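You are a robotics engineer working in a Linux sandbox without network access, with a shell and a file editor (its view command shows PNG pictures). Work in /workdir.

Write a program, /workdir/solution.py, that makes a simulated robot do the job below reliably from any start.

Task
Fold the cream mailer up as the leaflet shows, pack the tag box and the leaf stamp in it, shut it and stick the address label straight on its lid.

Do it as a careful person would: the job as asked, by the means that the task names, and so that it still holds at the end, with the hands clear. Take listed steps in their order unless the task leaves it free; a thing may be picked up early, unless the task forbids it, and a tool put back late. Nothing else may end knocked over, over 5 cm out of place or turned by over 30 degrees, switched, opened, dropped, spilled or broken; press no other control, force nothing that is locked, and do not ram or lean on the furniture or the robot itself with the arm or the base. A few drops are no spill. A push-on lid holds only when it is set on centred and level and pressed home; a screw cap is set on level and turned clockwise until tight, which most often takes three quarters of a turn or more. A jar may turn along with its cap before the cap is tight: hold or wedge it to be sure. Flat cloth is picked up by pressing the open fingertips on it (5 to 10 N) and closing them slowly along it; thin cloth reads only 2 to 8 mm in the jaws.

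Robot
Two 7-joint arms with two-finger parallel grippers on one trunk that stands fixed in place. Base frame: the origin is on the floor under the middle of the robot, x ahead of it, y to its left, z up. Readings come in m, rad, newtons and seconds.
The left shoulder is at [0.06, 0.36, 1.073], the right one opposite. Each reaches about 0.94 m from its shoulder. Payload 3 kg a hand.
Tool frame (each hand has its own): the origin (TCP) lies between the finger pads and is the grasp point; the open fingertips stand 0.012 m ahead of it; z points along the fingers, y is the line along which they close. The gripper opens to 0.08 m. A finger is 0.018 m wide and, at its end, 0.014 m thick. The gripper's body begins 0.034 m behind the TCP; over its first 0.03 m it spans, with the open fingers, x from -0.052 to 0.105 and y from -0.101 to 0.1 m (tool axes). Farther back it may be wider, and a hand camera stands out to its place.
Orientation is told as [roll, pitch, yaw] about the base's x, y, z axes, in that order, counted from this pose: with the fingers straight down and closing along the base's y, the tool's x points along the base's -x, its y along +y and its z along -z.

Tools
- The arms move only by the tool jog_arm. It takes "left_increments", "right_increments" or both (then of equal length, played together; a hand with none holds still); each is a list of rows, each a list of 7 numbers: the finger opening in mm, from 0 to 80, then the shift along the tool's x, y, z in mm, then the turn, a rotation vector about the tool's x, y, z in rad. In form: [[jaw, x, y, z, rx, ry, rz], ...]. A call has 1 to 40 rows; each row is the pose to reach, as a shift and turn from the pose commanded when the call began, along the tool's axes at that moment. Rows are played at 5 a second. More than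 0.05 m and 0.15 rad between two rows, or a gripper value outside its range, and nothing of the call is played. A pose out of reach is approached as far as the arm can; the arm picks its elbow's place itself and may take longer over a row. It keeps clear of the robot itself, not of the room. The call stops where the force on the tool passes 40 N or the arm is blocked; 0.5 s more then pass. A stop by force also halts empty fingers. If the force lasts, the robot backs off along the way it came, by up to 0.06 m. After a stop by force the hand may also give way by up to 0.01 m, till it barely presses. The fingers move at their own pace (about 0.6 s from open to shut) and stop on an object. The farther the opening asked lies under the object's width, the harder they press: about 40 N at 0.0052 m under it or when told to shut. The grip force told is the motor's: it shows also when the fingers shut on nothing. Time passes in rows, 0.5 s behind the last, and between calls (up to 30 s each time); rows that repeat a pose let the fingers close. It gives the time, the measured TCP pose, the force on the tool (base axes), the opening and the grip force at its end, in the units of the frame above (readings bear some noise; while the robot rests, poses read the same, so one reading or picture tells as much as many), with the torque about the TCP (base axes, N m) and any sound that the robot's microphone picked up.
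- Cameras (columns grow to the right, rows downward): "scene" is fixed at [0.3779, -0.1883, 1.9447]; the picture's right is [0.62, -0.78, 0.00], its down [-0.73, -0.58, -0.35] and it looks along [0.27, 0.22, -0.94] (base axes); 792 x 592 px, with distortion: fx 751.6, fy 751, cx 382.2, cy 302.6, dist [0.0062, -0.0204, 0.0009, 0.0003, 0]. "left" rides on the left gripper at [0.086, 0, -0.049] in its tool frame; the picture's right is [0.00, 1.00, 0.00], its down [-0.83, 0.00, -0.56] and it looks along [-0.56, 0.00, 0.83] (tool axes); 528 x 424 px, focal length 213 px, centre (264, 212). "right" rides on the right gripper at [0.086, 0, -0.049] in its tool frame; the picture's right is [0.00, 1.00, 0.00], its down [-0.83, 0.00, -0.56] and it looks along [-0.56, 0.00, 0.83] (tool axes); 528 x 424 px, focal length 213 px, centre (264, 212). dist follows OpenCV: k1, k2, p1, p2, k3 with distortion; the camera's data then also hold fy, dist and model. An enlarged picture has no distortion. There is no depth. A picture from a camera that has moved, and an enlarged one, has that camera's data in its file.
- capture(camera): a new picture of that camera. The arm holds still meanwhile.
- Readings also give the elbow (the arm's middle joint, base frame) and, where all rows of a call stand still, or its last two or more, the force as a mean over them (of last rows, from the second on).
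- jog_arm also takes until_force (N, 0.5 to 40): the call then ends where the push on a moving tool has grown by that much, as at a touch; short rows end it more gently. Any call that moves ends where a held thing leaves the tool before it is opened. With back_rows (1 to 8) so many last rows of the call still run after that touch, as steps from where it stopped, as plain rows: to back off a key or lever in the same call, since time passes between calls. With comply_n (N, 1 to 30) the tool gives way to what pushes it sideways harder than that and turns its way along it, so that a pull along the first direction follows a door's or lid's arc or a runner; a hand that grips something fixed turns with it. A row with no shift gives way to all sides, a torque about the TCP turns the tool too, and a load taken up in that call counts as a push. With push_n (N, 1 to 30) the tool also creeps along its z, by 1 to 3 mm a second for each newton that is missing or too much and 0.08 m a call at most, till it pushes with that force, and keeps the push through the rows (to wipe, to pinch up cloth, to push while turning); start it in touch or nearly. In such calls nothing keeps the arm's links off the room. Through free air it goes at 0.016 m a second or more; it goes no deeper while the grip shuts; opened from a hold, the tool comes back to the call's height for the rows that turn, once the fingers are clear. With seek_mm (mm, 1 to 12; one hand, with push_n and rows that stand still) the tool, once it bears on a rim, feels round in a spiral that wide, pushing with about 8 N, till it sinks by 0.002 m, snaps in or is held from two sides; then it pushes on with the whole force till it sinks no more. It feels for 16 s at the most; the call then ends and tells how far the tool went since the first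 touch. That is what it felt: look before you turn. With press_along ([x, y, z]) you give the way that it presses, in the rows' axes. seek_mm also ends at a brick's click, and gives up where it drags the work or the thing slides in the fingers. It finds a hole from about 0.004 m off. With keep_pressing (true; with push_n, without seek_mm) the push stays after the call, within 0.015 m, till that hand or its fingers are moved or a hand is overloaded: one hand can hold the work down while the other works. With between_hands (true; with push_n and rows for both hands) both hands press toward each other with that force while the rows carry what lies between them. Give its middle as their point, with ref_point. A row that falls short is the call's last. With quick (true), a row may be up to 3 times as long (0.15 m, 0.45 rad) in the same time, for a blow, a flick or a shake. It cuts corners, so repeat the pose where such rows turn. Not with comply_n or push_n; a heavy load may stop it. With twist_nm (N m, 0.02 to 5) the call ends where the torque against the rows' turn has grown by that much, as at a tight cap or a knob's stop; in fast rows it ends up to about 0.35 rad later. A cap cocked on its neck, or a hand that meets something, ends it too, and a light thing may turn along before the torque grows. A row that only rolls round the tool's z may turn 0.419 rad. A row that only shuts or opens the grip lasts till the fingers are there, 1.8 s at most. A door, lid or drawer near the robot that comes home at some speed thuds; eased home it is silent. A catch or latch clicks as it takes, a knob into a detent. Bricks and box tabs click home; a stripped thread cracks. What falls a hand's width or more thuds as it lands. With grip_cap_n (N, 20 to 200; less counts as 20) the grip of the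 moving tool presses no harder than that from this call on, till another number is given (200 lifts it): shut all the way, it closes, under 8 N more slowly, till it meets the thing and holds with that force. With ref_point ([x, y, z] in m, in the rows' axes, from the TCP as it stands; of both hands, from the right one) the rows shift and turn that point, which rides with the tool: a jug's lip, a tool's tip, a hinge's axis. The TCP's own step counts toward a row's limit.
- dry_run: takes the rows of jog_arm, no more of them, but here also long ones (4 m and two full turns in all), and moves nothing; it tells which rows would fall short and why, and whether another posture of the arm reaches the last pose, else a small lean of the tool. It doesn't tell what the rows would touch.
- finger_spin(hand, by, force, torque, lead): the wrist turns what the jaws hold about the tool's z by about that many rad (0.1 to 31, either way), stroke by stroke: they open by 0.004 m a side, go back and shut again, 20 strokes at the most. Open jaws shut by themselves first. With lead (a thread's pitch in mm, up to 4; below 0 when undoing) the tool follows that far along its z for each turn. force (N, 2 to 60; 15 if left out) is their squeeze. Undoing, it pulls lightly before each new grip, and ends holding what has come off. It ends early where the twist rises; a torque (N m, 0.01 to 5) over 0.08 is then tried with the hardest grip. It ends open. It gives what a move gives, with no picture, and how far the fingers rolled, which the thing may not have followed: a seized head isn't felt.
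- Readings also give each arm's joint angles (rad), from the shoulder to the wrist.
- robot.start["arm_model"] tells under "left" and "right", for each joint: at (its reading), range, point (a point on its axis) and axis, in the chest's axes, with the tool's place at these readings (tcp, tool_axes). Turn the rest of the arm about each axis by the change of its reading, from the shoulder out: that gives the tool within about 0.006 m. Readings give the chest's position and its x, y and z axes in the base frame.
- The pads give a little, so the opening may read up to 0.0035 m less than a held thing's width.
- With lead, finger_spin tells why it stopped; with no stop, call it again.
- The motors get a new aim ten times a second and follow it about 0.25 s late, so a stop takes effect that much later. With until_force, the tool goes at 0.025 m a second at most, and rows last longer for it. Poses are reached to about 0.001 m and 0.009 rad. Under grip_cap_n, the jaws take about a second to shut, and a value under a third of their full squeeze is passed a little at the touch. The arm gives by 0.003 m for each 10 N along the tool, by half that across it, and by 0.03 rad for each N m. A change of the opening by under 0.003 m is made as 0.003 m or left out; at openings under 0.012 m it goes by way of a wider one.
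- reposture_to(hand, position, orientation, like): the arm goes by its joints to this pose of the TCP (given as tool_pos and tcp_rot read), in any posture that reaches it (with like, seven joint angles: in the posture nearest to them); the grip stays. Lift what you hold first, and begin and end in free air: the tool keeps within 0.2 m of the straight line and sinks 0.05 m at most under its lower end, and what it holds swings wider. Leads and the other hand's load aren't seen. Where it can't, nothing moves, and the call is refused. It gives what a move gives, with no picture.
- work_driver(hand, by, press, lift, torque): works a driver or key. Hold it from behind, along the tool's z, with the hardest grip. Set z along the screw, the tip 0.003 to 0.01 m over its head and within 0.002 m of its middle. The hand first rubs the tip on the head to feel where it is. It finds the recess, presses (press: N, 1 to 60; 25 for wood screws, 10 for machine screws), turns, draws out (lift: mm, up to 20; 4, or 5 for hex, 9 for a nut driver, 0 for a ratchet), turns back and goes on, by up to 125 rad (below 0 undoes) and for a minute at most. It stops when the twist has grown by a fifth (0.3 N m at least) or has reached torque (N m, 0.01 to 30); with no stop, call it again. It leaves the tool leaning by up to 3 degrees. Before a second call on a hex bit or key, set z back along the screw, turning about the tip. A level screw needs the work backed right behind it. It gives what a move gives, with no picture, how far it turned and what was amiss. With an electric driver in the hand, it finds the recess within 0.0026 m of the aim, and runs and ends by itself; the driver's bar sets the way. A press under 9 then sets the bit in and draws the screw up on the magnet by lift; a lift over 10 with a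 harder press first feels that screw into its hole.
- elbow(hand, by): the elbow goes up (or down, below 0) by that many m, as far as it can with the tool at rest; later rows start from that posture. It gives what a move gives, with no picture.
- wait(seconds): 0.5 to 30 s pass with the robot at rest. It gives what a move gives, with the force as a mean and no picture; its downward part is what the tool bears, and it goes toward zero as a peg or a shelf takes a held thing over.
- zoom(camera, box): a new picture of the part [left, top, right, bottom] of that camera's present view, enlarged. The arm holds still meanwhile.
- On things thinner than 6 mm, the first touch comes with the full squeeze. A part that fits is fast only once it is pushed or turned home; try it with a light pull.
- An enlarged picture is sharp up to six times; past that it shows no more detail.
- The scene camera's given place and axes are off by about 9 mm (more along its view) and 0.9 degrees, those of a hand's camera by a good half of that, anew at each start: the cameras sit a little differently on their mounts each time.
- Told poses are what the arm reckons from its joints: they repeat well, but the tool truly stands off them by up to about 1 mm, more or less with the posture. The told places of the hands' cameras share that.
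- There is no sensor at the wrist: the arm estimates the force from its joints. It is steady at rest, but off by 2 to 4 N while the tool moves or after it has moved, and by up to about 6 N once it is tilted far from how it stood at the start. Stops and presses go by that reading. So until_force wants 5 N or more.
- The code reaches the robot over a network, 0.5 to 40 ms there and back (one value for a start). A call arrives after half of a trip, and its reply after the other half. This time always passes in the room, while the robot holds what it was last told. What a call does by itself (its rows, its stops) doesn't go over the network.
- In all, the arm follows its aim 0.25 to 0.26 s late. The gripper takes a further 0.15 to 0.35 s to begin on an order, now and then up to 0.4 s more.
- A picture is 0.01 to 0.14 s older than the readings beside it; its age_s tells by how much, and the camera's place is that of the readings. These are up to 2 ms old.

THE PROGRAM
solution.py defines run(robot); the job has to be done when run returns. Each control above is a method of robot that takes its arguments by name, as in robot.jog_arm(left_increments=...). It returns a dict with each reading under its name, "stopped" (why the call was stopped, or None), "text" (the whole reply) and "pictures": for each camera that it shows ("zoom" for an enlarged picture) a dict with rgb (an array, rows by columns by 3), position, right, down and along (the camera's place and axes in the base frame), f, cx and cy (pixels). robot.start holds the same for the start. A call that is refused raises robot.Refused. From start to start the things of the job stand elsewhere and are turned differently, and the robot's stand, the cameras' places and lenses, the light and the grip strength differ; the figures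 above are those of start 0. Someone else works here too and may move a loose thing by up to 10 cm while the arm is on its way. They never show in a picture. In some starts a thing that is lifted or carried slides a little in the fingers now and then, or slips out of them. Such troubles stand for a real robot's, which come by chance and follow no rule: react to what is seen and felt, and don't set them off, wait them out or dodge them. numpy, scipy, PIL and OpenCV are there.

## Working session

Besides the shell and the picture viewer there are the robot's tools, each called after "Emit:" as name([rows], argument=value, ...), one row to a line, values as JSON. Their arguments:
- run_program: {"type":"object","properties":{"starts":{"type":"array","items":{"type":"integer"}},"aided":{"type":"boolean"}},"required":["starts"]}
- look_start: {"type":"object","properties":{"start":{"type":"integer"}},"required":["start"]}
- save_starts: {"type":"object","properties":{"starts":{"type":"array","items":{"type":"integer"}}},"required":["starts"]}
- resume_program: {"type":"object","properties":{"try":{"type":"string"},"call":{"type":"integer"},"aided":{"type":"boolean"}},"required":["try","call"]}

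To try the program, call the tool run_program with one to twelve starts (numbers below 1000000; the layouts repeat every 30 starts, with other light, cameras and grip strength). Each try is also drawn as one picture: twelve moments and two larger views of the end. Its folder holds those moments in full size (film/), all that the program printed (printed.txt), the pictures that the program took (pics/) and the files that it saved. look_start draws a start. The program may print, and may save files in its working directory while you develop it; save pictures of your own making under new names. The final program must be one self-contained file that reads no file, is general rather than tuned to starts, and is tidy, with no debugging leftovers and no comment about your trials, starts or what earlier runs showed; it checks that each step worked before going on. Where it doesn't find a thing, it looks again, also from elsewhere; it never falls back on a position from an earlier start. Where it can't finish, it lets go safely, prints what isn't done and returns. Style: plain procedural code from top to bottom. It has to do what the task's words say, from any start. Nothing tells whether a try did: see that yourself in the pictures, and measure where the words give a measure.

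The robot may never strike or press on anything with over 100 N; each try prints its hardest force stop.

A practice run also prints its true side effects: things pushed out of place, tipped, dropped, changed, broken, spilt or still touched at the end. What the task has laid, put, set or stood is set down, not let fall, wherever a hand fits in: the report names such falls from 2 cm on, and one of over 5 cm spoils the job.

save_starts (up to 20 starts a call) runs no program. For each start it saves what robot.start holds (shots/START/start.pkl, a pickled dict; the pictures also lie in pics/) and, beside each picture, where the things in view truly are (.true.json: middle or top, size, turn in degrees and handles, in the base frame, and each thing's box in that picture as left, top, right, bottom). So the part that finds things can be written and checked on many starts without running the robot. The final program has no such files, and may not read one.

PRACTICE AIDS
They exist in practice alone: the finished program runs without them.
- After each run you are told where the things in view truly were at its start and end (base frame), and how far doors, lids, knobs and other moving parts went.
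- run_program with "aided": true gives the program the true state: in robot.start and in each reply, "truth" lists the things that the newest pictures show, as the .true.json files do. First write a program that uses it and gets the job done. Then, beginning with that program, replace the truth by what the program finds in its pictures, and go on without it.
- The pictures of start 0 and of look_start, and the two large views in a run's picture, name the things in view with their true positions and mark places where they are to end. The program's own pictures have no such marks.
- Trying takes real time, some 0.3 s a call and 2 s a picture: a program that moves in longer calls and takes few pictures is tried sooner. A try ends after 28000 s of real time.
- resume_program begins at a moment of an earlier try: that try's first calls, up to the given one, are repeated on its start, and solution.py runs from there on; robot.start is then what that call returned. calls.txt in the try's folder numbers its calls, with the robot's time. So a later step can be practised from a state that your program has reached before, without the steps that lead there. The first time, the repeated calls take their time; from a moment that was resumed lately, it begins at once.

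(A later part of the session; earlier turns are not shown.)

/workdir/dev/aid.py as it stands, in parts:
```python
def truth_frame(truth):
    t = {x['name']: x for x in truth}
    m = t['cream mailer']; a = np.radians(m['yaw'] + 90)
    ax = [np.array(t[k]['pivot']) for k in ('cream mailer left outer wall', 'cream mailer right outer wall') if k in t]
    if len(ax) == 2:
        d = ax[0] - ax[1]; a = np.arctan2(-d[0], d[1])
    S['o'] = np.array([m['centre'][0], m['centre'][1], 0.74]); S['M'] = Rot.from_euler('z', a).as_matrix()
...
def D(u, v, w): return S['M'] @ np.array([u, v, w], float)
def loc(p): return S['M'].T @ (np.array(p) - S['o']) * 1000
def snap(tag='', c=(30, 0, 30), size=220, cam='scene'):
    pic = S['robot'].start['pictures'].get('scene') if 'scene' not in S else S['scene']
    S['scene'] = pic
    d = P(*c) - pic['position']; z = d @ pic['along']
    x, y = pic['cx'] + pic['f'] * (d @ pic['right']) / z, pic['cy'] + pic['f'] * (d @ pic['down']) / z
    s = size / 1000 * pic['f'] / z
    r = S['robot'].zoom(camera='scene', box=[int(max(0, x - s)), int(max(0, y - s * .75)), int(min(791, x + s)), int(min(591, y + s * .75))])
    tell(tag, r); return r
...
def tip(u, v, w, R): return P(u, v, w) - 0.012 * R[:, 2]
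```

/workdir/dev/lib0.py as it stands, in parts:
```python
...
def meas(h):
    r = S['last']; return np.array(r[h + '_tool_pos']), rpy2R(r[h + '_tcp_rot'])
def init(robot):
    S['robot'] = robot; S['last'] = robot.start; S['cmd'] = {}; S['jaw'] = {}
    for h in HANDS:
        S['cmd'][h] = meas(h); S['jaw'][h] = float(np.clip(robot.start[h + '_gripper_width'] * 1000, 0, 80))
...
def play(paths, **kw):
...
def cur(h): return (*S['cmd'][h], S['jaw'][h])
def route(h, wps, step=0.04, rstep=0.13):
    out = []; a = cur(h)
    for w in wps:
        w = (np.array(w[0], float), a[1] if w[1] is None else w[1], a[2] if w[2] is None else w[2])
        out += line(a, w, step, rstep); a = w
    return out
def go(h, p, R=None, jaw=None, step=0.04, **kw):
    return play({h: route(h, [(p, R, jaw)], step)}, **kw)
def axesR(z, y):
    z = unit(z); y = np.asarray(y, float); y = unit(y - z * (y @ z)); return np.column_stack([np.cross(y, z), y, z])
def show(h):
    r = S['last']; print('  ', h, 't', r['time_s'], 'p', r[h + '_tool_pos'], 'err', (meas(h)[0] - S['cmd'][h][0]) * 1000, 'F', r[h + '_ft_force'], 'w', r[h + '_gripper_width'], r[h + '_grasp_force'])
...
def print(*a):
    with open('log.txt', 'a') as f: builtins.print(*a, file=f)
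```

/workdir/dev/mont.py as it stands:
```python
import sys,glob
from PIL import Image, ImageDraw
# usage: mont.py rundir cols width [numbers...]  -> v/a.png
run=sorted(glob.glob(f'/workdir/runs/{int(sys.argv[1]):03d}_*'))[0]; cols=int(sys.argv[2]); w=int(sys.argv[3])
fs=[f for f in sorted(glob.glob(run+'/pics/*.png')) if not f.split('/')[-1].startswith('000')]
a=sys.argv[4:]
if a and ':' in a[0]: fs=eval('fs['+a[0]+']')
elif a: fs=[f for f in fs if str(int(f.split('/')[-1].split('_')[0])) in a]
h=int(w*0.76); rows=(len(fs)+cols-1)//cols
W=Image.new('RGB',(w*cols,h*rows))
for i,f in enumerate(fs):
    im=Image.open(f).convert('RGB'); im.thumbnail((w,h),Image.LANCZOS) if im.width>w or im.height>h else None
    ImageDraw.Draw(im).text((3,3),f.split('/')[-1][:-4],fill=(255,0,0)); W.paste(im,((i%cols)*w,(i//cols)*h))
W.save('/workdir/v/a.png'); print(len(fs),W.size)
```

```bash
cd /workdir; grep -v stopped runs/008*/log.txt | cut -c1-150; python3 dev/mont.py 8 3 480 1:7
```

```text
   left t 5.3 p [0.5413, 0.2548, 0.7583] err [0. 0. 0.] F [-2.6, 0.2, 0.6] w 0.0 30.8
[ 0.2162  4.8045 18.3   ]
   left t 6.9 p [0.5423, 0.2541, 0.7579] err [ 1.  -0.7 -0.4] F [-6.6, 4.9, 20.2] w 0.0 30.9
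   right t 8.7 p [0.5361, 0.0088, 0.7522] err [0. 0. 0.] F [-1.1, 0.8, 1.8] w 0.0 34.1
[  -0.6897 -241.2488   12.2   ]
   right t 9.4 p [0.5375, 0.0103, 0.7528] err [ 0.6886  0.2634 -0.1   ] F [-1.9, 0.1, 1.1] w 0.0 34.3
   right t 11.4 p [0.5366, 0.0199, 0.7529] err [0. 0. 0.] F [-0.4, -2.1, 0.0] w 0.0 34.0
[  -0.3835 -230.1417   12.9   ]
touch base [ 1. -1.  1.] yaw -91.0 tilt 0 | riw -0 | rwt -0 | fw 0 | bw 0 | row 0 | low 0 | rfe 0 | lbe 0 | lfe 0 | rbe 0 | lwt -0
   right t 12.2 p [0.5369, 0.0201, 0.7529] err [-0.1097 -1.2931  0.    ] F [-3.0, -4.7, 0.8] w 0.0 34.1
   right t 13.5 p [0.5372, 0.0202, 0.7585] err [ 0.1874 -1.3598 -0.8447] F [-2.7, -4.6, -1.4] w 0.0 33.9
th3 base [ 1. -1.  1.] yaw -91.0 tilt 0 | riw 1 | rwt 1 | fw 0 | bw 0 | row 2 | low 0 | rfe 0 | lbe 0 | lfe 0 | rbe 0 | lwt -0
   right t 14.8 p [0.5369, 0.0223, 0.7741] err [-0.1419 -0.9408 -0.1833] F [-2.3, -3.1, -1.0] w 0.0 33.6
th10 base [ 1. -1.  1.] yaw -91.0 tilt 0 | riw 4 | rwt 5 | fw 0 | bw 0 | row 6 | low 0 | lbe 0 | lfe 0 | rfe 0 | rbe 0 | lwt -0
   right t 16.2 p [0.5375, 0.0282, 0.7943] err [ 0.3623 -0.5279 -0.717 ] F [-1.5, -3.0, -1.4] w 0.0 33.9
th20 base [ 1. -1.  1.] yaw -91.0 tilt 0 | riw 8 | rwt 9 | fw 0 | bw 0 | row 12 | low 0 | lbe 0 | lfe 0 | rfe 0 | rbe 0 | lwt -0
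   right t 17.6 p [0.5376, 0.0384, 0.8144] err [ 0.3059  0.7125 -0.0709] F [0.3, -1.7, -2.8] w 0.0 33.7
th30 base [ 1. -1.  1.] yaw -90.0 tilt 0 | riw -0 | fw 0 | bw 0 | rwt -0 | row 0 | low 0 | lbe 0 | lfe 0 | rfe 0 | rbe 0 | lwt -0
   right t 18.9 p [0.5377, 0.0576, 0.8402] err [0.0686 0.5843 0.2256] F [1.0, -0.8, -0.2] w 0.0 34.0
th45 base [ 1. -1.  1.] yaw -90.0 tilt 0 | fw 0 | bw 0 | riw -0 | rwt -0 | low 0 | row 0 | lbe 0 | lfe 0 | rbe 0 | rfe 0 | lwt -0
   right t 20.3 p [0.5384, 0.0754, 0.8548] err [ 0.3289 -6.8047 -4.7439] F [0.4, -1.8, 0.0] w 0.0 33.9
th60 base [ 1. -1.  1.] yaw -90.0 tilt 0 | fw 0 | bw 0 | riw -0 | rwt -0 | low 0 | row 0 | lbe 0 | lfe 0 | rbe 0 | rfe 0 | lwt -0
rel base [ 1. -1.  1.] yaw -90.0 tilt 0 | fw 0 | bw 0 | low 0 | row 0 | lbe 0 | lfe 0 | rbe 0 | rfe 0 | lwt -0 | rwt -0 | riw -0
rel10 base [ 1. -1.  1.] yaw -90.0 tilt 0 | fw 0 | bw 0 | low 0 | row 0 | lbe 0 | lfe 0 | rbe 0 | rfe 0 | lwt -0 | rwt -0 | riw -0
6 (1440, 728)
```

View /workdir/v/a.png

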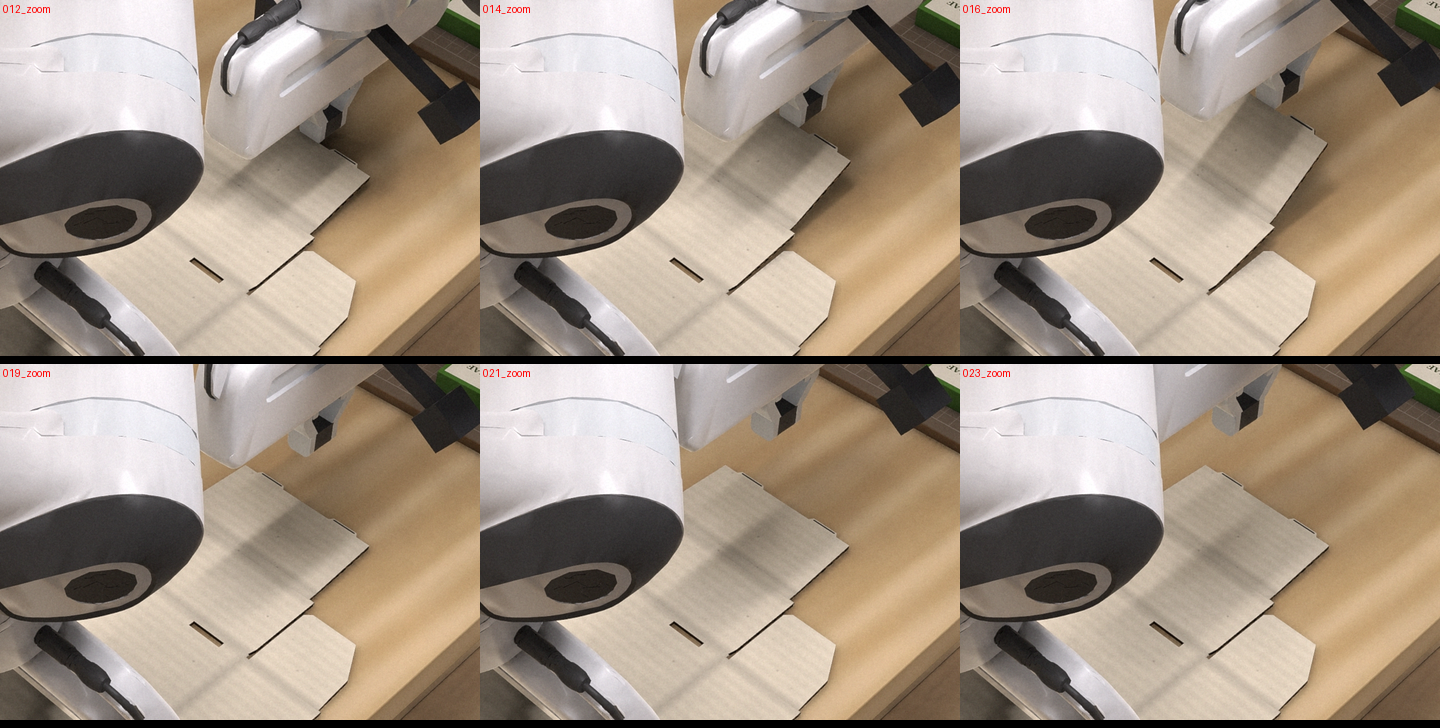

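```bash
cd /workdir; cat dev/lib0.py dev/aid.py > solution.py; cat >> solution.py <<'E'
def run(robot):
    init(robot); truth_frame(robot.start['truth'])
    a=np.radians(25)
    RL=axesR(D(0,-np.sin(a),-np.cos(a)), D(1,0,0))
    RR=axesR(D(0,0,-1), D(-1,0,0))
    V=-60
    r=play({'left':route('left',[(tip(0,80,150,RL),RL,0),(tip(0,80,15,RL),RL,0)]),'right':route('right',[(tip(-140,V,200,RR),RR,0),(tip(-140,V,15,RR),RR,0)])})
    go('left',tip(0,80,-3,RL),until_force=6,step=0.004); show('left'); print(loc(meas('left')[0]))
    r=play({'left':[cur('left')]*5},push_n=25,keep_pressing=True); show('left')
    go('right',tip(-140,V,0.7,RR),step=0.004); show('right')
    go('right',tip(-120,V,0.7,RR),until_force=6,step=0.002); show('right'); print(loc(meas('right')[0]))
    u0=loc(meas('right')[0])[0]; L=-u0-14-59
    go('right',tip(u0+1.5,V,0.7,RR)); show('right')
    def Rt(t): return Rot.from_rotvec(D(0,-1,0)*np.radians(t)).as_matrix()@RR
    def pose(u,w,t):  # leading corner at u,w
        R=Rt(t); return (tip(u,V,w,R)+R[:,1]*0.014,R,0)
    for th0,th1 in [(0,20),(20,40),(40,60)]:
        play({'right':[pose(-59-(L-1.5-t*1)*np.cos(t),.7+L*np.sin(t),0) for t in np.radians(np.linspace(th0,th1,7)[1:])]}); show('right')
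        snap(f'th{th1}',(-60,-30,20),150)
    def release(tag):
        play({'right':route('right',[pose(-135,45,0)])}); snap(tag,(-60,-30,20),150)
    release('rel')
    for th in (75,90,105):
        t=np.radians(th)
        h=min(40,L*np.sin(t)-8)
        play({'right':route('right',[pose(-135,25,0),pose(-59-1.4-(h/np.tan(t) if th>90 else L*np.cos(t)),h,0)],step=0.01)}); show('right'); snap(f'th{th}',(-60,-30,20),150)
        release('rel')
    for th in (120,135,150,165):
        t=np.radians(th)
        play({'right':route('right',[pose(-135,35,0),pose(-59,35,0)],step=0.02)+[pose(-59-1.5*np.sin(x)-38*np.cos(x),1.4-1.5*np.cos(x)+38*np.sin(x),0) for x in np.linspace(np.pi/2,t,8)]}); show('right'); snap(f'th{th}',(-60,-30,20),150)
        play({'right':route('right',[pose(-59,60,0)],step=0.02)})
        release('rel')
    robot.wait(seconds=10); snap('rel10',(-60,-30,20),150)
    robot.wait(seconds=30); snap('rel40',(-60,-30,20),150)
E
```

```text
(no output)
```

Emit:
run_program(starts=[11], aided=true)

```text
start 11: the program ran to its end; ended at 92 s after 50 calls; force stops 0; side effects: order box is still touched; picture: runs/009_start11/film.png
truly, at the start (base frame, m): cream mailer middle [0.541, 0.25, 0.741], turned -91.0 degrees; tag box middle [0.503, -0.142, 0.757], turned 1.0 degrees; cream mailer inside top [0.545, 0.25, 0.743], turned -91.0 degrees; leaf stamp middle [0.505, -0.242, 0.758], turned -85.0 degrees; address label middle [0.635, -0.189, 0.824], turned -89.0 degrees; label feeder middle [0.685, -0.188, 0.786], turned -89.0 degrees; brown project board middle [0.599, -0.19, 0.744], turned -89.0 degrees; cream mailer back wall middle [0.629, 0.249, 0.741], turned to -0.0 degrees (shut 90.0, open 0.0); cream mailer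 left back ear middle [0.629, 0.365, 0.741], turned to 0.0 degrees (shut 90.0, open 0.0); cream mailer left outer wall middle [0.542, 0.373, 0.741], turned to -0.0 degrees (shut 90.0, open 0.0); cream mailer left wall top middle [0.542, 0.406, 0.741], turned to 0.0 degrees (shut 90.0, open 0.0); cream mailer front wall middle [0.452, 0.251, 0.741], turned to 0.0 degrees (shut 90.0, open 0.0); cream mailer lid middle [0.716, 0.248, 0.741], turned to -0.0 degrees (shut 90.0, open 0.0); cream mailer left front ear middle [0.455, 0.367, 0.741], turned to -0.0 degrees (shut 90.0, open 0.0); cream mailer left lid wing middle [0.718, 0.352, 0.741], turned to 0.0 degrees (shut 90.0, open 0.0); cream mailer left inner wall middle [0.543, 0.438, 0.741], turned to 0.0 degrees (shut 90.0, open 0.0)
truly, at the end (base frame, m): cream mailer middle [0.556, 0.247, 0.741], turned -84.0 degrees; tag box middle [0.503, -0.142, 0.757], turned 1.0 degrees; cream mailer inside top [0.56, 0.248, 0.743], turned -84.0 degrees; cream mailer left outer wall middle [0.543, 0.37, 0.742], turned to 0.1 degrees (shut 90.0, open 0.0); cream mailer left wall top middle [0.54, 0.402, 0.742], turned to 0.1 degrees (shut 90.0, open 0.0); cream mailer left front ear middle [0.457, 0.354, 0.742], turned to 0.0 degrees (shut 90.0, open 0.0); cream mailer left back ear middle [0.631, 0.372, 0.742], turned to 0.0 degrees (shut 90.0, open 0.0); cream mailer left inner wall middle [0.536, 0.435, 0.742], turned to 0.0 degrees (shut 90.0, open 0.0); cream mailer front wall middle [0.469, 0.238, 0.742], turned to 0.4 degrees (shut 90.0, open 0.0); cream mailer back wall middle [0.645, 0.257, 0.742], turned to 0.3 degrees (shut 90.0, open 0.0); cream mailer right front ear middle [0.482, 0.123, 0.742], turned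 to -0.0 degrees (shut 90.0, open 0.0); cream mailer left lid wing middle [0.721, 0.369, 0.742], turned to 0.7 degrees (shut 90.0, open 0.0); cream mailer lid middle [0.731, 0.266, 0.742], turned to -0.5 degrees (shut 90.0, open 0.0); cream mailer right outer wall middle [0.569, 0.125, 0.742], turned to -0.0 degrees (shut 90.0, open 0.0); cream mailer right wall top middle [0.573, 0.092, 0.742], turned to -0.0 degrees (shut 90.0, open 0.0); cream mailer right back ear middle [0.655, 0.141, 0.742], turned to -0.0 degrees (shut 90.0, open 0.0)
truly, parts that move: cream mailer back wall turns from 90 (shut) to 0 (open) degrees: -0 at the start, -0 to 2.4 on the way, 0.3 at the end; cream mailer left back ear turns from 90 (shut) to 0 (open) degrees: 0 at the start, 0 to 11.8 on the way, 0 at the end; cream mailer left outer wall turns from 90 (shut) to 0 (open) degrees: -0 at the start, -0 to 12.8 on the way, 0.1 at the end; cream mailer left wall top turns from 90 (shut) to 0 (open) degrees: 0 at the start, 0 to 0.1 on the way, 0.1 at the end; cream mailer front wall turns from 90 (shut) to 0 (open) degrees: 0 at the start, 0 to 13.4 on the way, 0.4 at the end; cream mailer lid turns from 90 (shut) to 0 (open) degrees: -0 at the start, -0.5 to -0 on the way, -0.5 at the end; cream mailer left front ear turns from 90 (shut) to 0 (open) degrees: -0 at the start, -0 to 11.1 on the way, 0 at the end; cream mailer left lid wing turns from 90 (shut) to 0 (open) degrees: 0 at the start, 0 to 4.4 on the way, 0.7 at the end
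```

```bash
cd /workdir; grep -v "changed by as" runs/009*/log.txt | cut -c1-130; python3 dev/mont.py 9 4 360 0:12
```

```text
   left t 5.2 p [0.5427, 0.3347, 0.7583] err [0. 0. 0.] F [-2.1, -0.3, 0.0] w 0.0 30.8
[ 0.2215 84.7168 18.3   ]
   left t 6.8 p [0.5433, 0.3342, 0.7578] err [ 0.6 -0.5 -0.5] F [-11.5, 5.5, 25.4] w 0.0 30.9
   right t 8.1 p [0.3986, 0.1917, 0.7534] err [-1.3742 -0.7525  0.7   ] F [-1.1, 0.7, 2.3] w 0.0 34.2
   right t 10.3 p [0.4098, 0.191, 0.7528] err [0. 0. 0.] F [-2.8, 0.5, 0.0] w 0.0 34.2
[-130.1503  -61.2808   12.8   ]
   right t 11.0 p [0.4105, 0.1924, 0.7525] err [-0.8221  0.1456 -0.2   ] F [-5.1, -1.9, 1.2] w 0.0 34.0
   right t 12.7 p [0.4139, 0.192, 0.7708] err [-1.1057 -0.1901 -1.4466] F [-6.1, -0.9, -2.5] w 0.0 34.4
th20 base [ 3. -1.  7.] yaw -90.0 tilt 4 | low 4 | lwt -0 | fw 8 | rfe -0 | lbe 3 | lfe 3 | liw -0 | bw 0 | row -0 | rwt -0 | llwg
   right t 14.5 p [0.4223, 0.1908, 0.7876] err [-2.5746 -1.2178 -1.8355] F [-9.5, -4.7, -1.7] w 0.0 33.8
th40 base [ 8. -1. 14.] yaw -88.0 tilt 8 | low 8 | lwt -0 | fw 13 | rfe -0 | lfe 6 | lbe 7 | liw -0 | bw 1 | row -0 | rwt -0 | llw
   right t 16.2 p [0.4364, 0.1884, 0.7994] err [-3.2666 -3.3596 -2.7936] F [-13.5, -10.4, -1.1] w 0.0 34.2
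th60 base [17.  2. 22.] yaw -84.0 tilt 13 | low 13 | fw 12 | lwt -0 | rfe -0 | lfe 11 | lbe 12 | liw -0 | bw 2 | row -0 | rwt -0 |
rel base [17. -1.  1.] yaw -84.0 tilt 0 | low 0 | lwt 0 | lfe 0 | lbe 0 | liw 0 | fw 0 | bw 0 | rfe -0 | llwg 1 | l -0 | row 0
   right t 19.8 p [0.4517, 0.1915, 0.7914] err [ 0.9252 -0.0657 -0.6   ] F [-2.4, -1.5, 0.1] w 0.0 33.6
th75 base [17. -1.  1.] yaw -84.0 tilt 0 | low 0 | fw 0 | lwt 0 | rfe -0 | lfe 0 | lbe 0 | liw 0 | bw 0 | row 0 | rwt -0 | llwg 1
rel base [16. -1.  1.] yaw -84.0 tilt 0 | low 0 | lwt 0 | lfe 0 | lbe 0 | liw 0 | fw 0 | bw 0 | rfe -0 | llwg 1 | l -0 | row 0
   right t 23.5 p [0.4665, 0.1917, 0.7921] err [0.9358 0.3924 0.1   ] F [-1.6, -1.5, -0.9] w 0.0 34.4
th90 base [16. -1.  1.] yaw -84.0 tilt 0 | low 0 | fw 0 | lwt 0 | rfe -0 | lfe 0 | lbe 0 | liw 0 | bw 0 | row 0 | rwt -0 | llwg 1
rel base [16. -1.  1.] yaw -84.0 tilt 0 | low 0 | lwt 0 | lfe 0 | lbe 0 | liw 0 | fw 0 | bw 0 | rfe -0 | llwg 1 | l -0 | row 0
   right t 28.1 p [0.4774, 0.1916, 0.792] err [1.1195 0.4795 0.    ] F [-3.1, -0.8, -1.0] w 0.0 34.8
th105 base [16. -1.  1.] yaw -84.0 tilt 0 | low 0 | fw 0 | lwt 0 | rfe -0 | lfe 0 | lbe 0 | liw 0 | bw 0 | row 0 | rwt -0 | riw -0
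rel base [16. -1.  1.] yaw -84.0 tilt 0 | low 0 | lwt 0 | lfe 0 | lbe 0 | liw 0 | fw 0 | bw 0 | rfe -0 | llwg 1 | l -0 | row 0
   right t 32.4 p [0.4858, 0.1912, 0.7868] err [ 1.1378  0.2258 -0.259 ] F [-1.7, 0.6, 1.2] w 0.0 34.0
th120 base [16. -2.  1.] yaw -84.0 tilt 0 | low 0 | fw 0 | lwt 0 | rfe -0 | lfe 0 | lbe 0 | liw 0 | row 0 | bw 0 | rwt -0 | riw -0
rel base [16. -2.  1.] yaw -84.0 tilt 0 | low 0 | lwt 0 | lfe 0 | lbe 0 | liw 0 | fw 0 | bw 0 | rfe -0 | llwg 1 | l -0 | row 0
   right t 37.8 p [0.494, 0.1915, 0.7808] err [ 1.2306  0.6673 -0.5307] F [-1.5, -0.1, 2.0] w 0.0 34.1
th135 base [16. -2.  1.] yaw -84.0 tilt 0 | low 0 | fw 0 | lwt 0 | rfe -0 | lfe 0 | lbe 0 | liw 0 | row 0 | bw 0 | rwt -0 | riw -0
rel base [16. -2.  1.] yaw -84.0 tilt 0 | low 0 | lwt 0 | lfe 0 | lbe 0 | liw 0 | fw 0 | bw 0 | rfe -0 | llwg 1 | l -0 | row 0
   right t 43.1 p [0.5008, 0.1914, 0.7737] err [1.682  0.6781 0.001 ] F [-1.9, -0.5, 2.6] w 0.0 33.8
th150 base [16. -2.  1.] yaw -84.0 tilt 0 | low 0 | fw 0 | lwt 0 | rfe -0 | lfe 0 | lbe 0 | row 0 | liw 0 | bw 0 | rwt -0 | riw -0
rel base [16. -2.  1.] yaw -84.0 tilt 0 | low 0 | lwt 0 | lfe 0 | lbe 0 | liw 0 | fw 0 | bw 0 | rfe -0 | llwg 1 | l -0 | row 0
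   right t 49.3 p [0.5042, 0.1913, 0.7646] err [ 0.9246  0.6507 -0.084 ] F [-1.3, -0.8, 0.5] w 0.0 33.4
th165 base [16. -2.  1.] yaw -84.0 tilt 0 | low 0 | fw 0 | lwt 0 | rfe -0 | lfe 0 | lbe 0 | row 0 | liw 0 | rwt -0 | bw 0 | riw -0
rel base [16. -2.  1.] yaw -84.0 tilt 0 | low 0 | lwt 0 | lfe 0 | lbe 0 | liw 0 | fw 0 | bw 0 | rfe -0 | llwg 1 | l -0 | row 0
rel10 base [16. -2.  1.] yaw -84.0 tilt 0 | low 0 | lwt 0 | lfe 0 | lbe 0 | liw 0 | fw 0 | bw 0 | rfe -0 | llwg 1 | l -0 | row 0
rel40 base [15. -3.  1.] yaw -84.0 tilt 0 | low 0 | lwt 0 | lfe 0 | lbe 0 | liw 0 | fw 0 | bw 0 | rfe -0 | llwg 1 | l -0 | row -0
12 (1440, 819)
```

View /workdir/v/a.png

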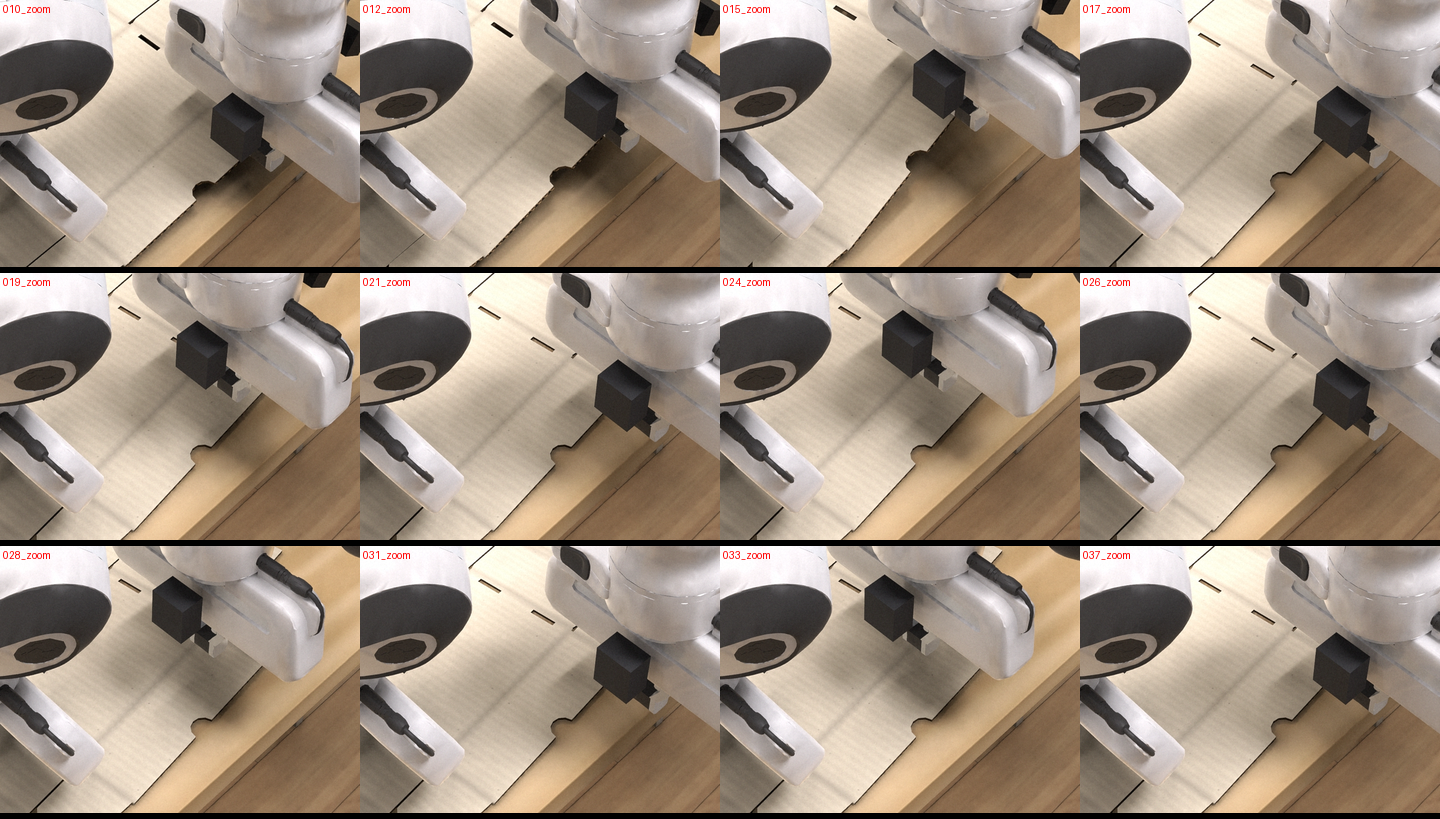

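```bash
cd /workdir; sed -i 's/tip(0,80,/tip(-5,25,/g; s/a=np.radians(25)/a=np.radians(22)/; s/V=-60/V=-65/' solution.py; sed -i 's/RR=axesR(D(0,0,-1), D(-1,0,0))/RR=axesR(D(0,0.2,-1), D(-1,0,0))/; s/go(.right.,tip(-140,V,0.7,RR),step=0.004)/go("right",tip(-140,V,1.7,RR),step=0.004)/; s/V,0.7,RR/V,1.7,RR/g; s/,\.7+L/,1.7+L/' solution.py; grep -n "1\.7" solution.py | cut -c1-100
```

```text
84:    go("right",tip(-140,V,1.7,RR),step=0.004); show('right')
85:    go('right',tip(-120,V,1.7,RR),until_force=6,step=0.002); show('right'); print(loc(meas('right
87:    go('right',tip(u0+1.5,V,1.7,RR)); show('right')
92:        play({'right':[pose(-59-(L-1.5-t*1)*np.cos(t),1.7+L*np.sin(t),0) for t in np.radians(np.l
```

Emit:
run_program(starts=[11], aided=true)

```text
start 11: the program ran to its end; ended at 92 s after 50 calls; force stops 0; side effects: order box is still touched; picture: runs/010_start11/film.png
truly, at the start (base frame, m): cream mailer middle [0.541, 0.25, 0.741], turned -91.0 degrees; tag box middle [0.503, -0.142, 0.757], turned 1.0 degrees; cream mailer inside top [0.545, 0.25, 0.743], turned -91.0 degrees; leaf stamp middle [0.505, -0.242, 0.758], turned -85.0 degrees; address label middle [0.635, -0.189, 0.824], turned -89.0 degrees; label feeder middle [0.685, -0.188, 0.786], turned -89.0 degrees; brown project board middle [0.599, -0.19, 0.744], turned -89.0 degrees; cream mailer back wall middle [0.629, 0.249, 0.741], turned to -0.0 degrees (shut 90.0, open 0.0); cream mailer left back ear middle [0.629, 0.365, 0.741], turned to 0.0 degrees (shut 90.0, open 0.0); cream mailer left outer wall middle [0.542, 0.373, 0.741], turned to -0.0 degrees (shut 90.0, open 0.0); cream mailer left wall top middle [0.542, 0.406, 0.741], turned to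 0.0 degrees (shut 90.0, open 0.0); cream mailer front wall middle [0.452, 0.251, 0.741], turned to 0.0 degrees (shut 90.0, open 0.0); cream mailer lid middle [0.716, 0.248, 0.741], turned to -0.0 degrees (shut 90.0, open 0.0); cream mailer left front ear middle [0.455, 0.367, 0.741], turned to -0.0 degrees (shut 90.0, open 0.0); cream mailer left lid wing middle [0.718, 0.352, 0.741], turned to 0.0 degrees (shut 90.0, open 0.0); cream mailer left inner wall middle [0.543, 0.438, 0.741], turned to 0.0 degrees (shut 90.0, open 0.0)
truly, at the end (base frame, m): cream mailer middle [0.543, 0.248, 0.741], turned -91.0 degrees; tag box middle [0.503, -0.142, 0.757], turned 1.0 degrees; cream mailer inside top [0.547, 0.248, 0.743], turned -91.0 degrees; cream mailer front wall middle [0.455, 0.249, 0.742], turned to 0.1 degrees (shut 90.0, open 0.0); cream mailer left outer wall middle [0.544, 0.371, 0.742], turned to 0.0 degrees (shut 90.0, open 0.0); cream mailer right front ear middle [0.455, 0.133, 0.742], turned to -0.0 degrees (shut 90.0, open 0.0); cream mailer back wall middle [0.632, 0.248, 0.741], turned to 0.0 degrees (shut 90.0, open 0.0); cream mailer left front ear middle [0.457, 0.365, 0.742], turned to 0.0 degrees (shut 90.0, open 0.0); cream mailer left back ear middle [0.631, 0.364, 0.742], turned to 0.0 degrees (shut 90.0, open 0.0); cream mailer left wall top middle [0.544, 0.404, 0.742], turned to -0.0 degrees (shut 90.0, open 0.0); cream mailer right outer wall middle [0.542, 0.125, 0.741], turned to 0.0 degrees (shut 90.0, open 0.0); cream mailer left inner wall middle [0.545, 0.437, 0.742], turned to -0.0 degrees (shut 90.0, open 0.0); cream mailer right back ear middle [0.629, 0.131, 0.742], turned to 0.0 degrees (shut 90.0, open 0.0); cream mailer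 lid middle [0.718, 0.247, 0.742], turned to -0.0 degrees (shut 90.0, open 0.0); cream mailer right wall top middle [0.542, 0.093, 0.742], turned to -0.0 degrees (shut 90.0, open 0.0); cream mailer left lid wing middle [0.721, 0.35, 0.741], turned to 0.0 degrees (shut 90.0, open 0.0)
truly, parts that move: cream mailer back wall turns from 90 (shut) to 0 (open) degrees: -0 at the start, -0 to -0 on the way, 0 at the end; cream mailer left back ear turns from 90 (shut) to 0 (open) degrees: 0 at the start, 0 to 0 on the way, 0 at the end; cream mailer left outer wall turns from 90 (shut) to 0 (open) degrees: -0 at the start, -0 to -0 on the way, 0 at the end; cream mailer left wall top turns from 90 (shut) to 0 (open) degrees: 0 at the start, 0 to 0 on the way, -0 at the end; cream mailer front wall turns from 90 (shut) to 0 (open) degrees: 0 at the start, 0 to 0.1 on the way, 0.1 at the end; cream mailer lid turns from 90 (shut) to 0 (open) degrees: -0 at the start, -0 to -0 on the way, -0 at the end; cream mailer left front ear turns from 90 (shut) to 0 (open) degrees: -0 at the start, -0 to -0 on the way, 0 at the end; cream mailer left lid wing turns from 90 (shut) to 0 (open) degrees: 0 at the start, 0 to 0 on the way, 0 at the end
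```

```bash
cd /workdir; grep -v "changed by as" runs/010*/log.txt | sed 's/| [lr][a-z]* -\?0 //g' | cut -c1-110; python3 dev/mont.py 10 4 360 0:16
```

```text
   left t 5.5 p [0.5366, 0.2792, 0.7581] err [0. 0. 0.] F [-2.3, -0.3, -0.5] w 0.0 30.8
[-4.9089 29.1188 18.1   ]
   left t 7.0 p [0.5369, 0.2789, 0.7577] err [ 0.3 -0.3 -0.4] F [-9.0, 6.0, 22.5] w 0.0 30.9
   right t 8.3 p [0.3994, 0.1846, 0.7537] err [-0.4458 -0.5002  0.233 ] F [-0.9, 1.4, 3.6] w 0.0 34.2
   right t 10.5 p [0.4093, 0.1839, 0.7541] err [0. 0. 0.] F [-2.3, 0.2, -0.2] w 0.0 34.0
[-130.5263  -68.3884   14.1   ]
   right t 11.2 p [0.4097, 0.1844, 0.7539] err [-1.1178 -0.5087  0.433 ] F [-6.0, -3.0, 2.7] w 0.0 33.9
   right t 12.9 p [0.4146, 0.1853, 0.772] err [ 0.0759  0.456  -1.1421] F [-1.9, 1.6, -0.5] w 0.0 33.8
th20 base [ 1. -1.  1.] yaw -90.0 tilt 0 | fw 0 | bw 0 | rbe 0
   right t 14.8 p [0.4249, 0.1852, 0.7901] err [ 0.4418  0.5294 -0.3442] F [-1.1, 0.8, -0.8] w 0.0 34.4
th40 base [ 1. -1.  1.] yaw -90.0 tilt 0 | fw 0 | bw 0 | rbe 0
   right t 16.6 p [0.4398, 0.1851, 0.8028] err [ 0.4497  0.6894 -0.4862] F [-1.0, -0.2, 1.0] w 0.0 33.9
th60 base [ 1. -1.  1.] yaw -90.0 tilt 0 | fw 0 | bw 0 | riw -0
rel base [ 1. -1.  1.] yaw -90.0 tilt 0 | fw 0 | bw 0 | l -0
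   right t 20.1 p [0.4508, 0.1846, 0.7915] err [ 0.2508  0.3848 -0.267 ] F [-1.8, -1.0, 0.4] w 0.0 34.1
th75 base [ 1. -1.  1.] yaw -90.0 tilt 0 | fw 0 | bw 0 | riw -0
rel base [ 1. -1.  1.] yaw -90.0 tilt 0 | fw 0 | bw 0 | l -0
   right t 23.8 p [0.4656, 0.1845, 0.7913] err [ 0.1641  0.5447 -0.467 ] F [-1.6, -0.2, -1.4] w 0.0 34.0
th90 base [ 1. -1.  1.] yaw -90.0 tilt 0 | fw 0 | bw 0 | liw -0
rel base [ 1. -1.  1.] yaw -90.0 tilt 0 | fw 0 | bw 0 | l -0
   right t 28.4 p [0.4768, 0.1841, 0.7905] err [ 0.6478  0.3317 -1.267 ] F [-2.2, -0.8, -0.4] w 0.0 34.4
th105 base [ 1. -1.  1.] yaw -90.0 tilt 0 | fw 0 | bw 0 | liw -0
rel base [ 1. -1.  1.] yaw -90.0 tilt 0 | fw 0 | bw 0 | rwt -0
   right t 32.8 p [0.486, 0.1843, 0.7862] err [ 1.4661  0.678  -0.6259] F [-3.0, -0.8, 1.5] w 0.0 34.4
th120 base [ 1. -1.  1.] yaw -90.0 tilt 0 | fw 0 | bw 0 | rbe 0
rel base [ 1. -1.  1.] yaw -90.0 tilt 0 | fw 0 | bw 0 | l -0
   right t 38.0 p [0.4937, 0.1838, 0.7802] err [ 1.0589  0.3195 -0.8977] F [-1.6, 0.3, 1.3] w 0.0 34.3
th135 base [ 1. -1.  1.] yaw -90.0 tilt 0 | fw 0 | bw 0 | rbe 0
rel base [ 1. -1.  1.] yaw -91.0 tilt 0 | fw 0 | bw 0 | l -0
   right t 43.5 p [0.5006, 0.184, 0.7726] err [ 1.6103  0.6304 -0.866 ] F [-3.1, -0.1, 1.5] w 0.0 34.3
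th150 base [ 1. -1.  1.] yaw -91.0 tilt 0 | fw 0 | bw 0 | rbe 0
rel base [ 1. -1.  1.] yaw -91.0 tilt 0 | fw 0 | bw 0 | l -0
   right t 49.0 p [0.5046, 0.184, 0.7637] err [ 1.4529  0.7029 -0.751 ] F [-2.2, 0.1, 1.7] w 0.0 34.0
th165 base [ 2. -1.  1.] yaw -91.0 tilt 0 | fw 0 | bw 0 | rbe 0
rel base [ 2. -1.  1.] yaw -91.0 tilt 0 | fw 0 | bw 0 | l -0
rel10 base [ 2. -1.  1.] yaw -91.0 tilt 0 | fw 0 | bw 0 | l -0
rel40 base [ 2. -2.  1.] yaw -91.0 tilt 0 | fw 0 | bw 0 | l -0
16 (1440, 1092)
```

View /workdir/v/a.png

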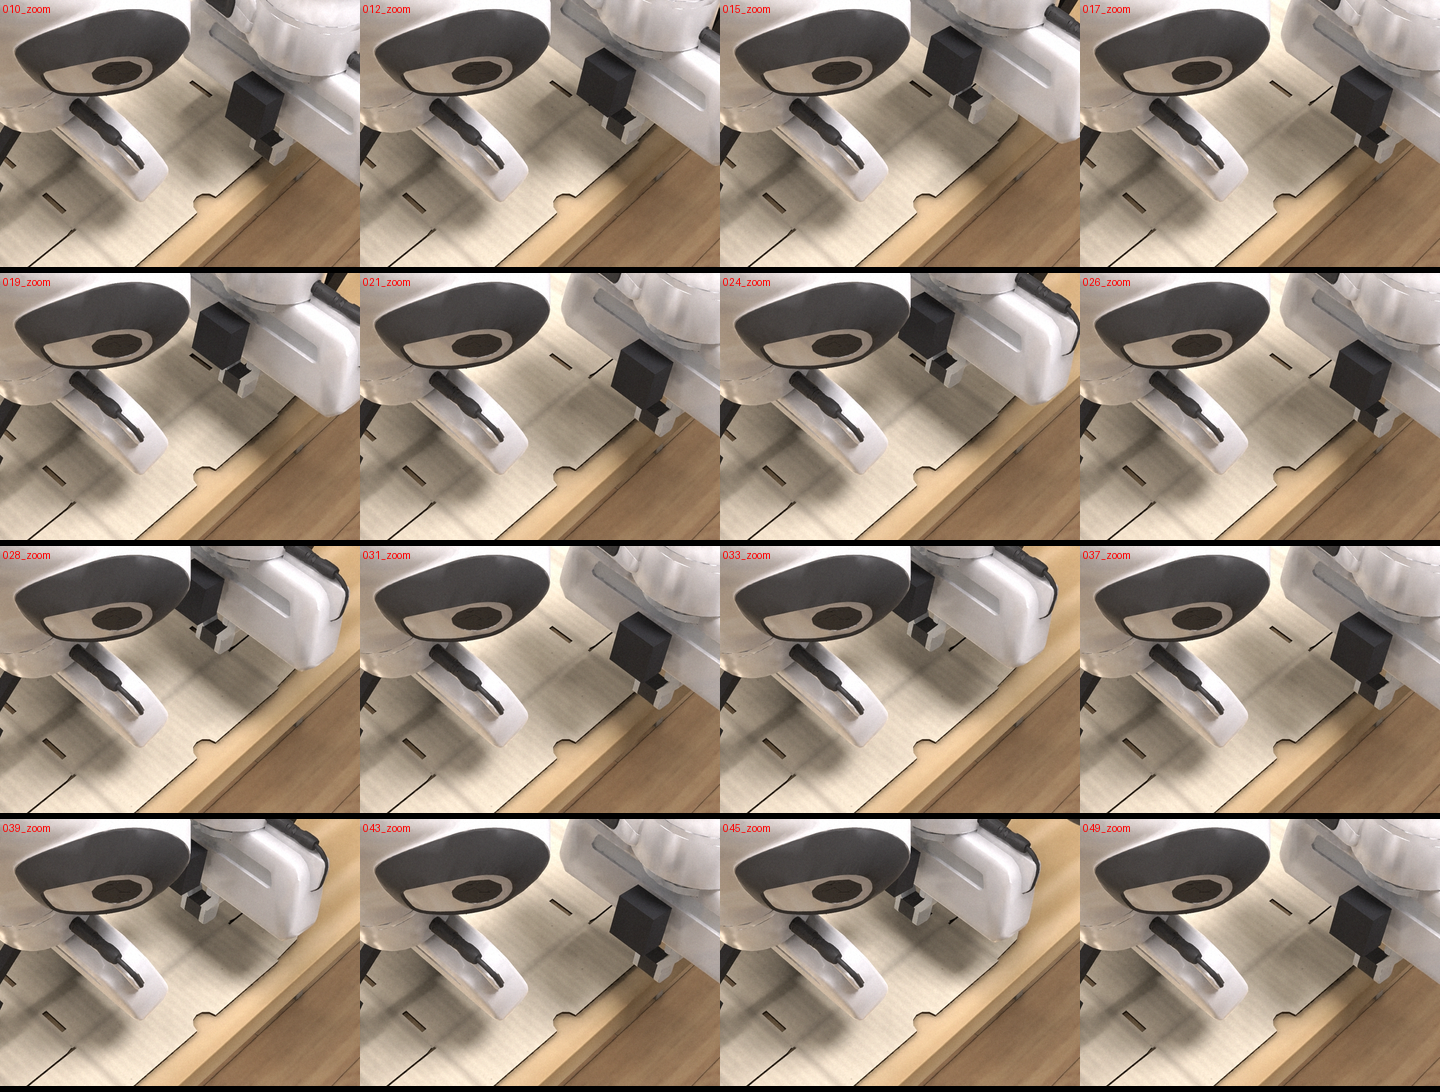

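```bash
cd /workdir; sed -i 's/V,1.7,RR/V,0.4,RR/g; s/,1\.7+L/,0.4+L/; s/u0+1.5/u0+2.5/; s/L-1.5-t\*1/L-2.5-t*1/' solution.py
```

```text
(no output)
```

Emit:
run_program(starts=[11], aided=true)

```text
start 11: the program ran to its end; ended at 90 s after 50 calls; force stops 0; side effects: order box is still touched; picture: runs/011_start11/film.png
truly, at the start (base frame, m): cream mailer middle [0.541, 0.25, 0.741], turned -91.0 degrees; tag box middle [0.503, -0.142, 0.757], turned 1.0 degrees; cream mailer inside top [0.545, 0.25, 0.743], turned -91.0 degrees; leaf stamp middle [0.505, -0.242, 0.758], turned -85.0 degrees; address label middle [0.635, -0.189, 0.824], turned -89.0 degrees; label feeder middle [0.685, -0.188, 0.786], turned -89.0 degrees; brown project board middle [0.599, -0.19, 0.744], turned -89.0 degrees; cream mailer back wall middle [0.629, 0.249, 0.741], turned to -0.0 degrees (shut 90.0, open 0.0); cream mailer left back ear middle [0.629, 0.365, 0.741], turned to 0.0 degrees (shut 90.0, open 0.0); cream mailer left outer wall middle [0.542, 0.373, 0.741], turned to -0.0 degrees (shut 90.0, open 0.0); cream mailer left wall top middle [0.542, 0.406, 0.741], turned to 0.0 degrees (shut 90.0, open 0.0); cream mailer front wall middle [0.452, 0.251, 0.741], turned to 0.0 degrees (shut 90.0, open 0.0); cream mailer lid middle [0.716, 0.248, 0.741], turned to -0.0 degrees (shut 90.0, open 0.0); cream mailer left front ear middle [0.455, 0.367, 0.741], turned to -0.0 degrees (shut 90.0, open 0.0); cream mailer left lid wing middle [0.718, 0.352, 0.741], turned to 0.0 degrees (shut 90.0, open 0.0); cream mailer left inner wall middle [0.543, 0.438, 0.741], turned to 0.0 degrees (shut 90.0, open 0.0)
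truly, at the end (base frame, m): cream mailer middle [0.543, 0.248, 0.741], turned -91.0 degrees; tag box middle [0.503, -0.142, 0.757], turned 1.0 degrees; cream mailer inside top [0.547, 0.248, 0.743], turned -91.0 degrees; cream mailer front wall middle [0.454, 0.25, 0.742], turned to 0.0 degrees (shut 90.0, open 0.0); cream mailer left outer wall middle [0.544, 0.371, 0.742], turned to 0.0 degrees (shut 90.0, open 0.0); cream mailer right front ear middle [0.454, 0.133, 0.742], turned to 0.0 degrees (shut 90.0, open 0.0); cream mailer back wall middle [0.631, 0.247, 0.741], turned to 0.0 degrees (shut 90.0, open 0.0); cream mailer left front ear middle [0.457, 0.366, 0.742], turned to 0.0 degrees (shut 90.0, open 0.0); cream mailer left back ear middle [0.631, 0.363, 0.742], turned to 0.0 degrees (shut 90.0, open 0.0); cream mailer left wall top middle [0.544, 0.404, 0.742], turned to -0.0 degrees (shut 90.0, open 0.0); cream mailer right outer wall middle [0.541, 0.125, 0.741], turned to 0.0 degrees (shut 90.0, open 0.0); cream mailer left inner wall middle [0.545, 0.437, 0.742], turned to -0.0 degrees (shut 90.0, open 0.0); cream mailer right back ear middle [0.628, 0.131, 0.742], turned to 0.0 degrees (shut 90.0, open 0.0); cream mailer lid middle [0.718, 0.246, 0.742], turned to -0.0 degrees (shut 90.0, open 0.0); cream mailer right wall top middle [0.541, 0.093, 0.742], turned to -0.0 degrees (shut 90.0, open 0.0); cream mailer left lid wing middle [0.72, 0.35, 0.741], turned to 0.0 degrees (shut 90.0, open 0.0)
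truly, parts that move: cream mailer back wall turns from 90 (shut) to 0 (open) degrees: -0 at the start, -0 to -0 on the way, 0 at the end; cream mailer left back ear turns from 90 (shut) to 0 (open) degrees: 0 at the start, 0 to 0 on the way, 0 at the end; cream mailer left outer wall turns from 90 (shut) to 0 (open) degrees: -0 at the start, -0 to -0 on the way, 0 at the end; cream mailer left wall top turns from 90 (shut) to 0 (open) degrees: 0 at the start, 0 to 0 on the way, -0 at the end; cream mailer front wall turns from 90 (shut) to 0 (open) degrees: 0 at the start, 0 to 0 on the way, 0 at the end; cream mailer lid turns from 90 (shut) to 0 (open) degrees: -0 at the start, -0 to -0 on the way, -0 at the end; cream mailer left front ear turns from 90 (shut) to 0 (open) degrees: -0 at the start, -0 to -0 on the way, 0 at the end; cream mailer left lid wing turns from 90 (shut) to 0 (open) degrees: 0 at the start, 0 to 0 on the way, 0 at the end
```

```bash
cd /workdir; grep -v "changed by as" runs/011*/log.txt | sed 's/| [lrb][a-z]* -\?0 //g' | cut -c1-110; python3 dev/mont.py 11 4 360 0:16
```

```text
   left t 5.5 p [0.5366, 0.2792, 0.7581] err [0. 0. 0.] F [-2.3, -0.3, -0.5] w 0.0 30.8
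[-4.9089 29.1188 18.1   ]
   left t 7.0 p [0.5369, 0.2789, 0.7577] err [ 0.3 -0.3 -0.4] F [-9.0, 6.0, 22.5] w 0.0 30.9
   right t 8.3 p [0.3996, 0.1847, 0.7537] err [-0.2458 -0.4002  1.533 ] F [-1.8, -0.8, 6.5] w 0.0 33.3
   right t 9.6 p [0.4014, 0.1843, 0.7537] err [0. 0. 0.] F [-0.3, -0.3, 3.3] w 0.0 33.8
[-138.4321  -68.1263   13.7   ]
   right t 10.3 p [0.4014, 0.1845, 0.7537] err [-2.5131 -0.5292  1.533 ] F [-6.6, -3.2, 8.6] w 0.0 34.8
   right t 12.0 p [0.4065, 0.1855, 0.7734] err [-1.5358  0.5428 -1.1461] F [-1.5, 1.2, -1.0] w 0.0 34.4
th20 base [0. 0. 1.] yaw -91.0 tilt 0 | fw 0 | rbe 0
   right t 13.8 p [0.4181, 0.1855, 0.7929] err [-1.0689  0.7371 -1.3259] F [-2.3, 0.5, -0.7] w 0.0 35.2
th40 base [0. 0. 1.] yaw -91.0 tilt 0 | fw 0 | rbe 0
   right t 15.5 p [0.4353, 0.1845, 0.8075] err [-0.5979  0.0291 -1.3328] F [-1.3, 0.3, -0.5] w 0.0 34.1
th60 base [0. 0. 1.] yaw -91.0 tilt 0 | fw 0 | rbe 0
rel base [0. 0. 1.] yaw -91.0 tilt 0 | fw 0 | rwt -0
   right t 18.8 p [0.4477, 0.1852, 0.7899] err [-0.8034  0.9491 -1.867 ] F [-0.4, 0.3, 0.9] w 0.0 34.2
th75 base [ 0. -1.  1.] yaw -91.0 tilt 0 | fw 0 | riw -0
rel base [ 1. -1.  1.] yaw -91.0 tilt 0 | fw 0 | l -0
   right t 22.5 p [0.4647, 0.1844, 0.7902] err [-0.7359  0.4447 -1.567 ] F [-2.6, 1.0, 0.9] w 0.0 33.8
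th90 base [ 1. -1.  1.] yaw -91.0 tilt 0 | fw 0 | liw -0
rel base [ 1. -1.  1.] yaw -91.0 tilt 0 | fw 0 | rwt -0
   right t 26.4 p [0.4751, 0.1842, 0.7904] err [-1.0522  0.4317 -1.367 ] F [-3.2, -0.9, 1.2] w 0.0 34.4
th105 base [ 1. -1.  1.] yaw -91.0 tilt 0 | fw 0 | liw -0
rel base [ 1. -1.  1.] yaw -91.0 tilt 0 | fw 0 | rwt -0
   right t 31.5 p [0.484, 0.1841, 0.7845] err [-0.5339  0.478  -2.3259] F [-2.7, 1.1, 1.1] w 0.0 33.9
th120 base [ 1. -1.  1.] yaw -91.0 tilt 0 | fw 0 | rbe 0
rel base [ 1. -1.  1.] yaw -91.0 tilt 0 | fw 0 | l -0
   right t 36.5 p [0.4923, 0.1836, 0.7789] err [-0.3411  0.1195 -2.1977] F [-0.1, -1.4, 0.2] w 0.0 34.0
th135 base [ 1. -1.  1.] yaw -91.0 tilt 0 | fw 0 | rbe 0
rel base [ 1. -1.  1.] yaw -91.0 tilt 0 | fw 0 | rwt -0
   right t 41.8 p [0.4987, 0.184, 0.7714] err [-0.2897  0.6304 -2.066 ] F [-1.0, -0.1, 1.9] w 0.0 34.5
th150 base [ 1. -1.  1.] yaw -91.0 tilt 0 | fw 0 | rbe 0
rel base [ 1. -1.  1.] yaw -91.0 tilt 0 | fw 0 | l -0
   right t 47.0 p [0.5026, 0.1844, 0.7626] err [-0.5471  1.1029 -1.851 ] F [0.0, 0.1, 0.0] w 0.0 34.6
th165 base [ 1. -1.  1.] yaw -91.0 tilt 0 | fw 0 | rbe 0
rel base [ 1. -1.  1.] yaw -91.0 tilt 0 | fw 0 | l -0
rel10 base [ 1. -1.  1.] yaw -91.0 tilt 0 | fw 0 | l -0
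rel40 base [ 2. -2.  1.] yaw -91.0 tilt 0 | fw 0 | l -0
16 (1440, 1092)
```

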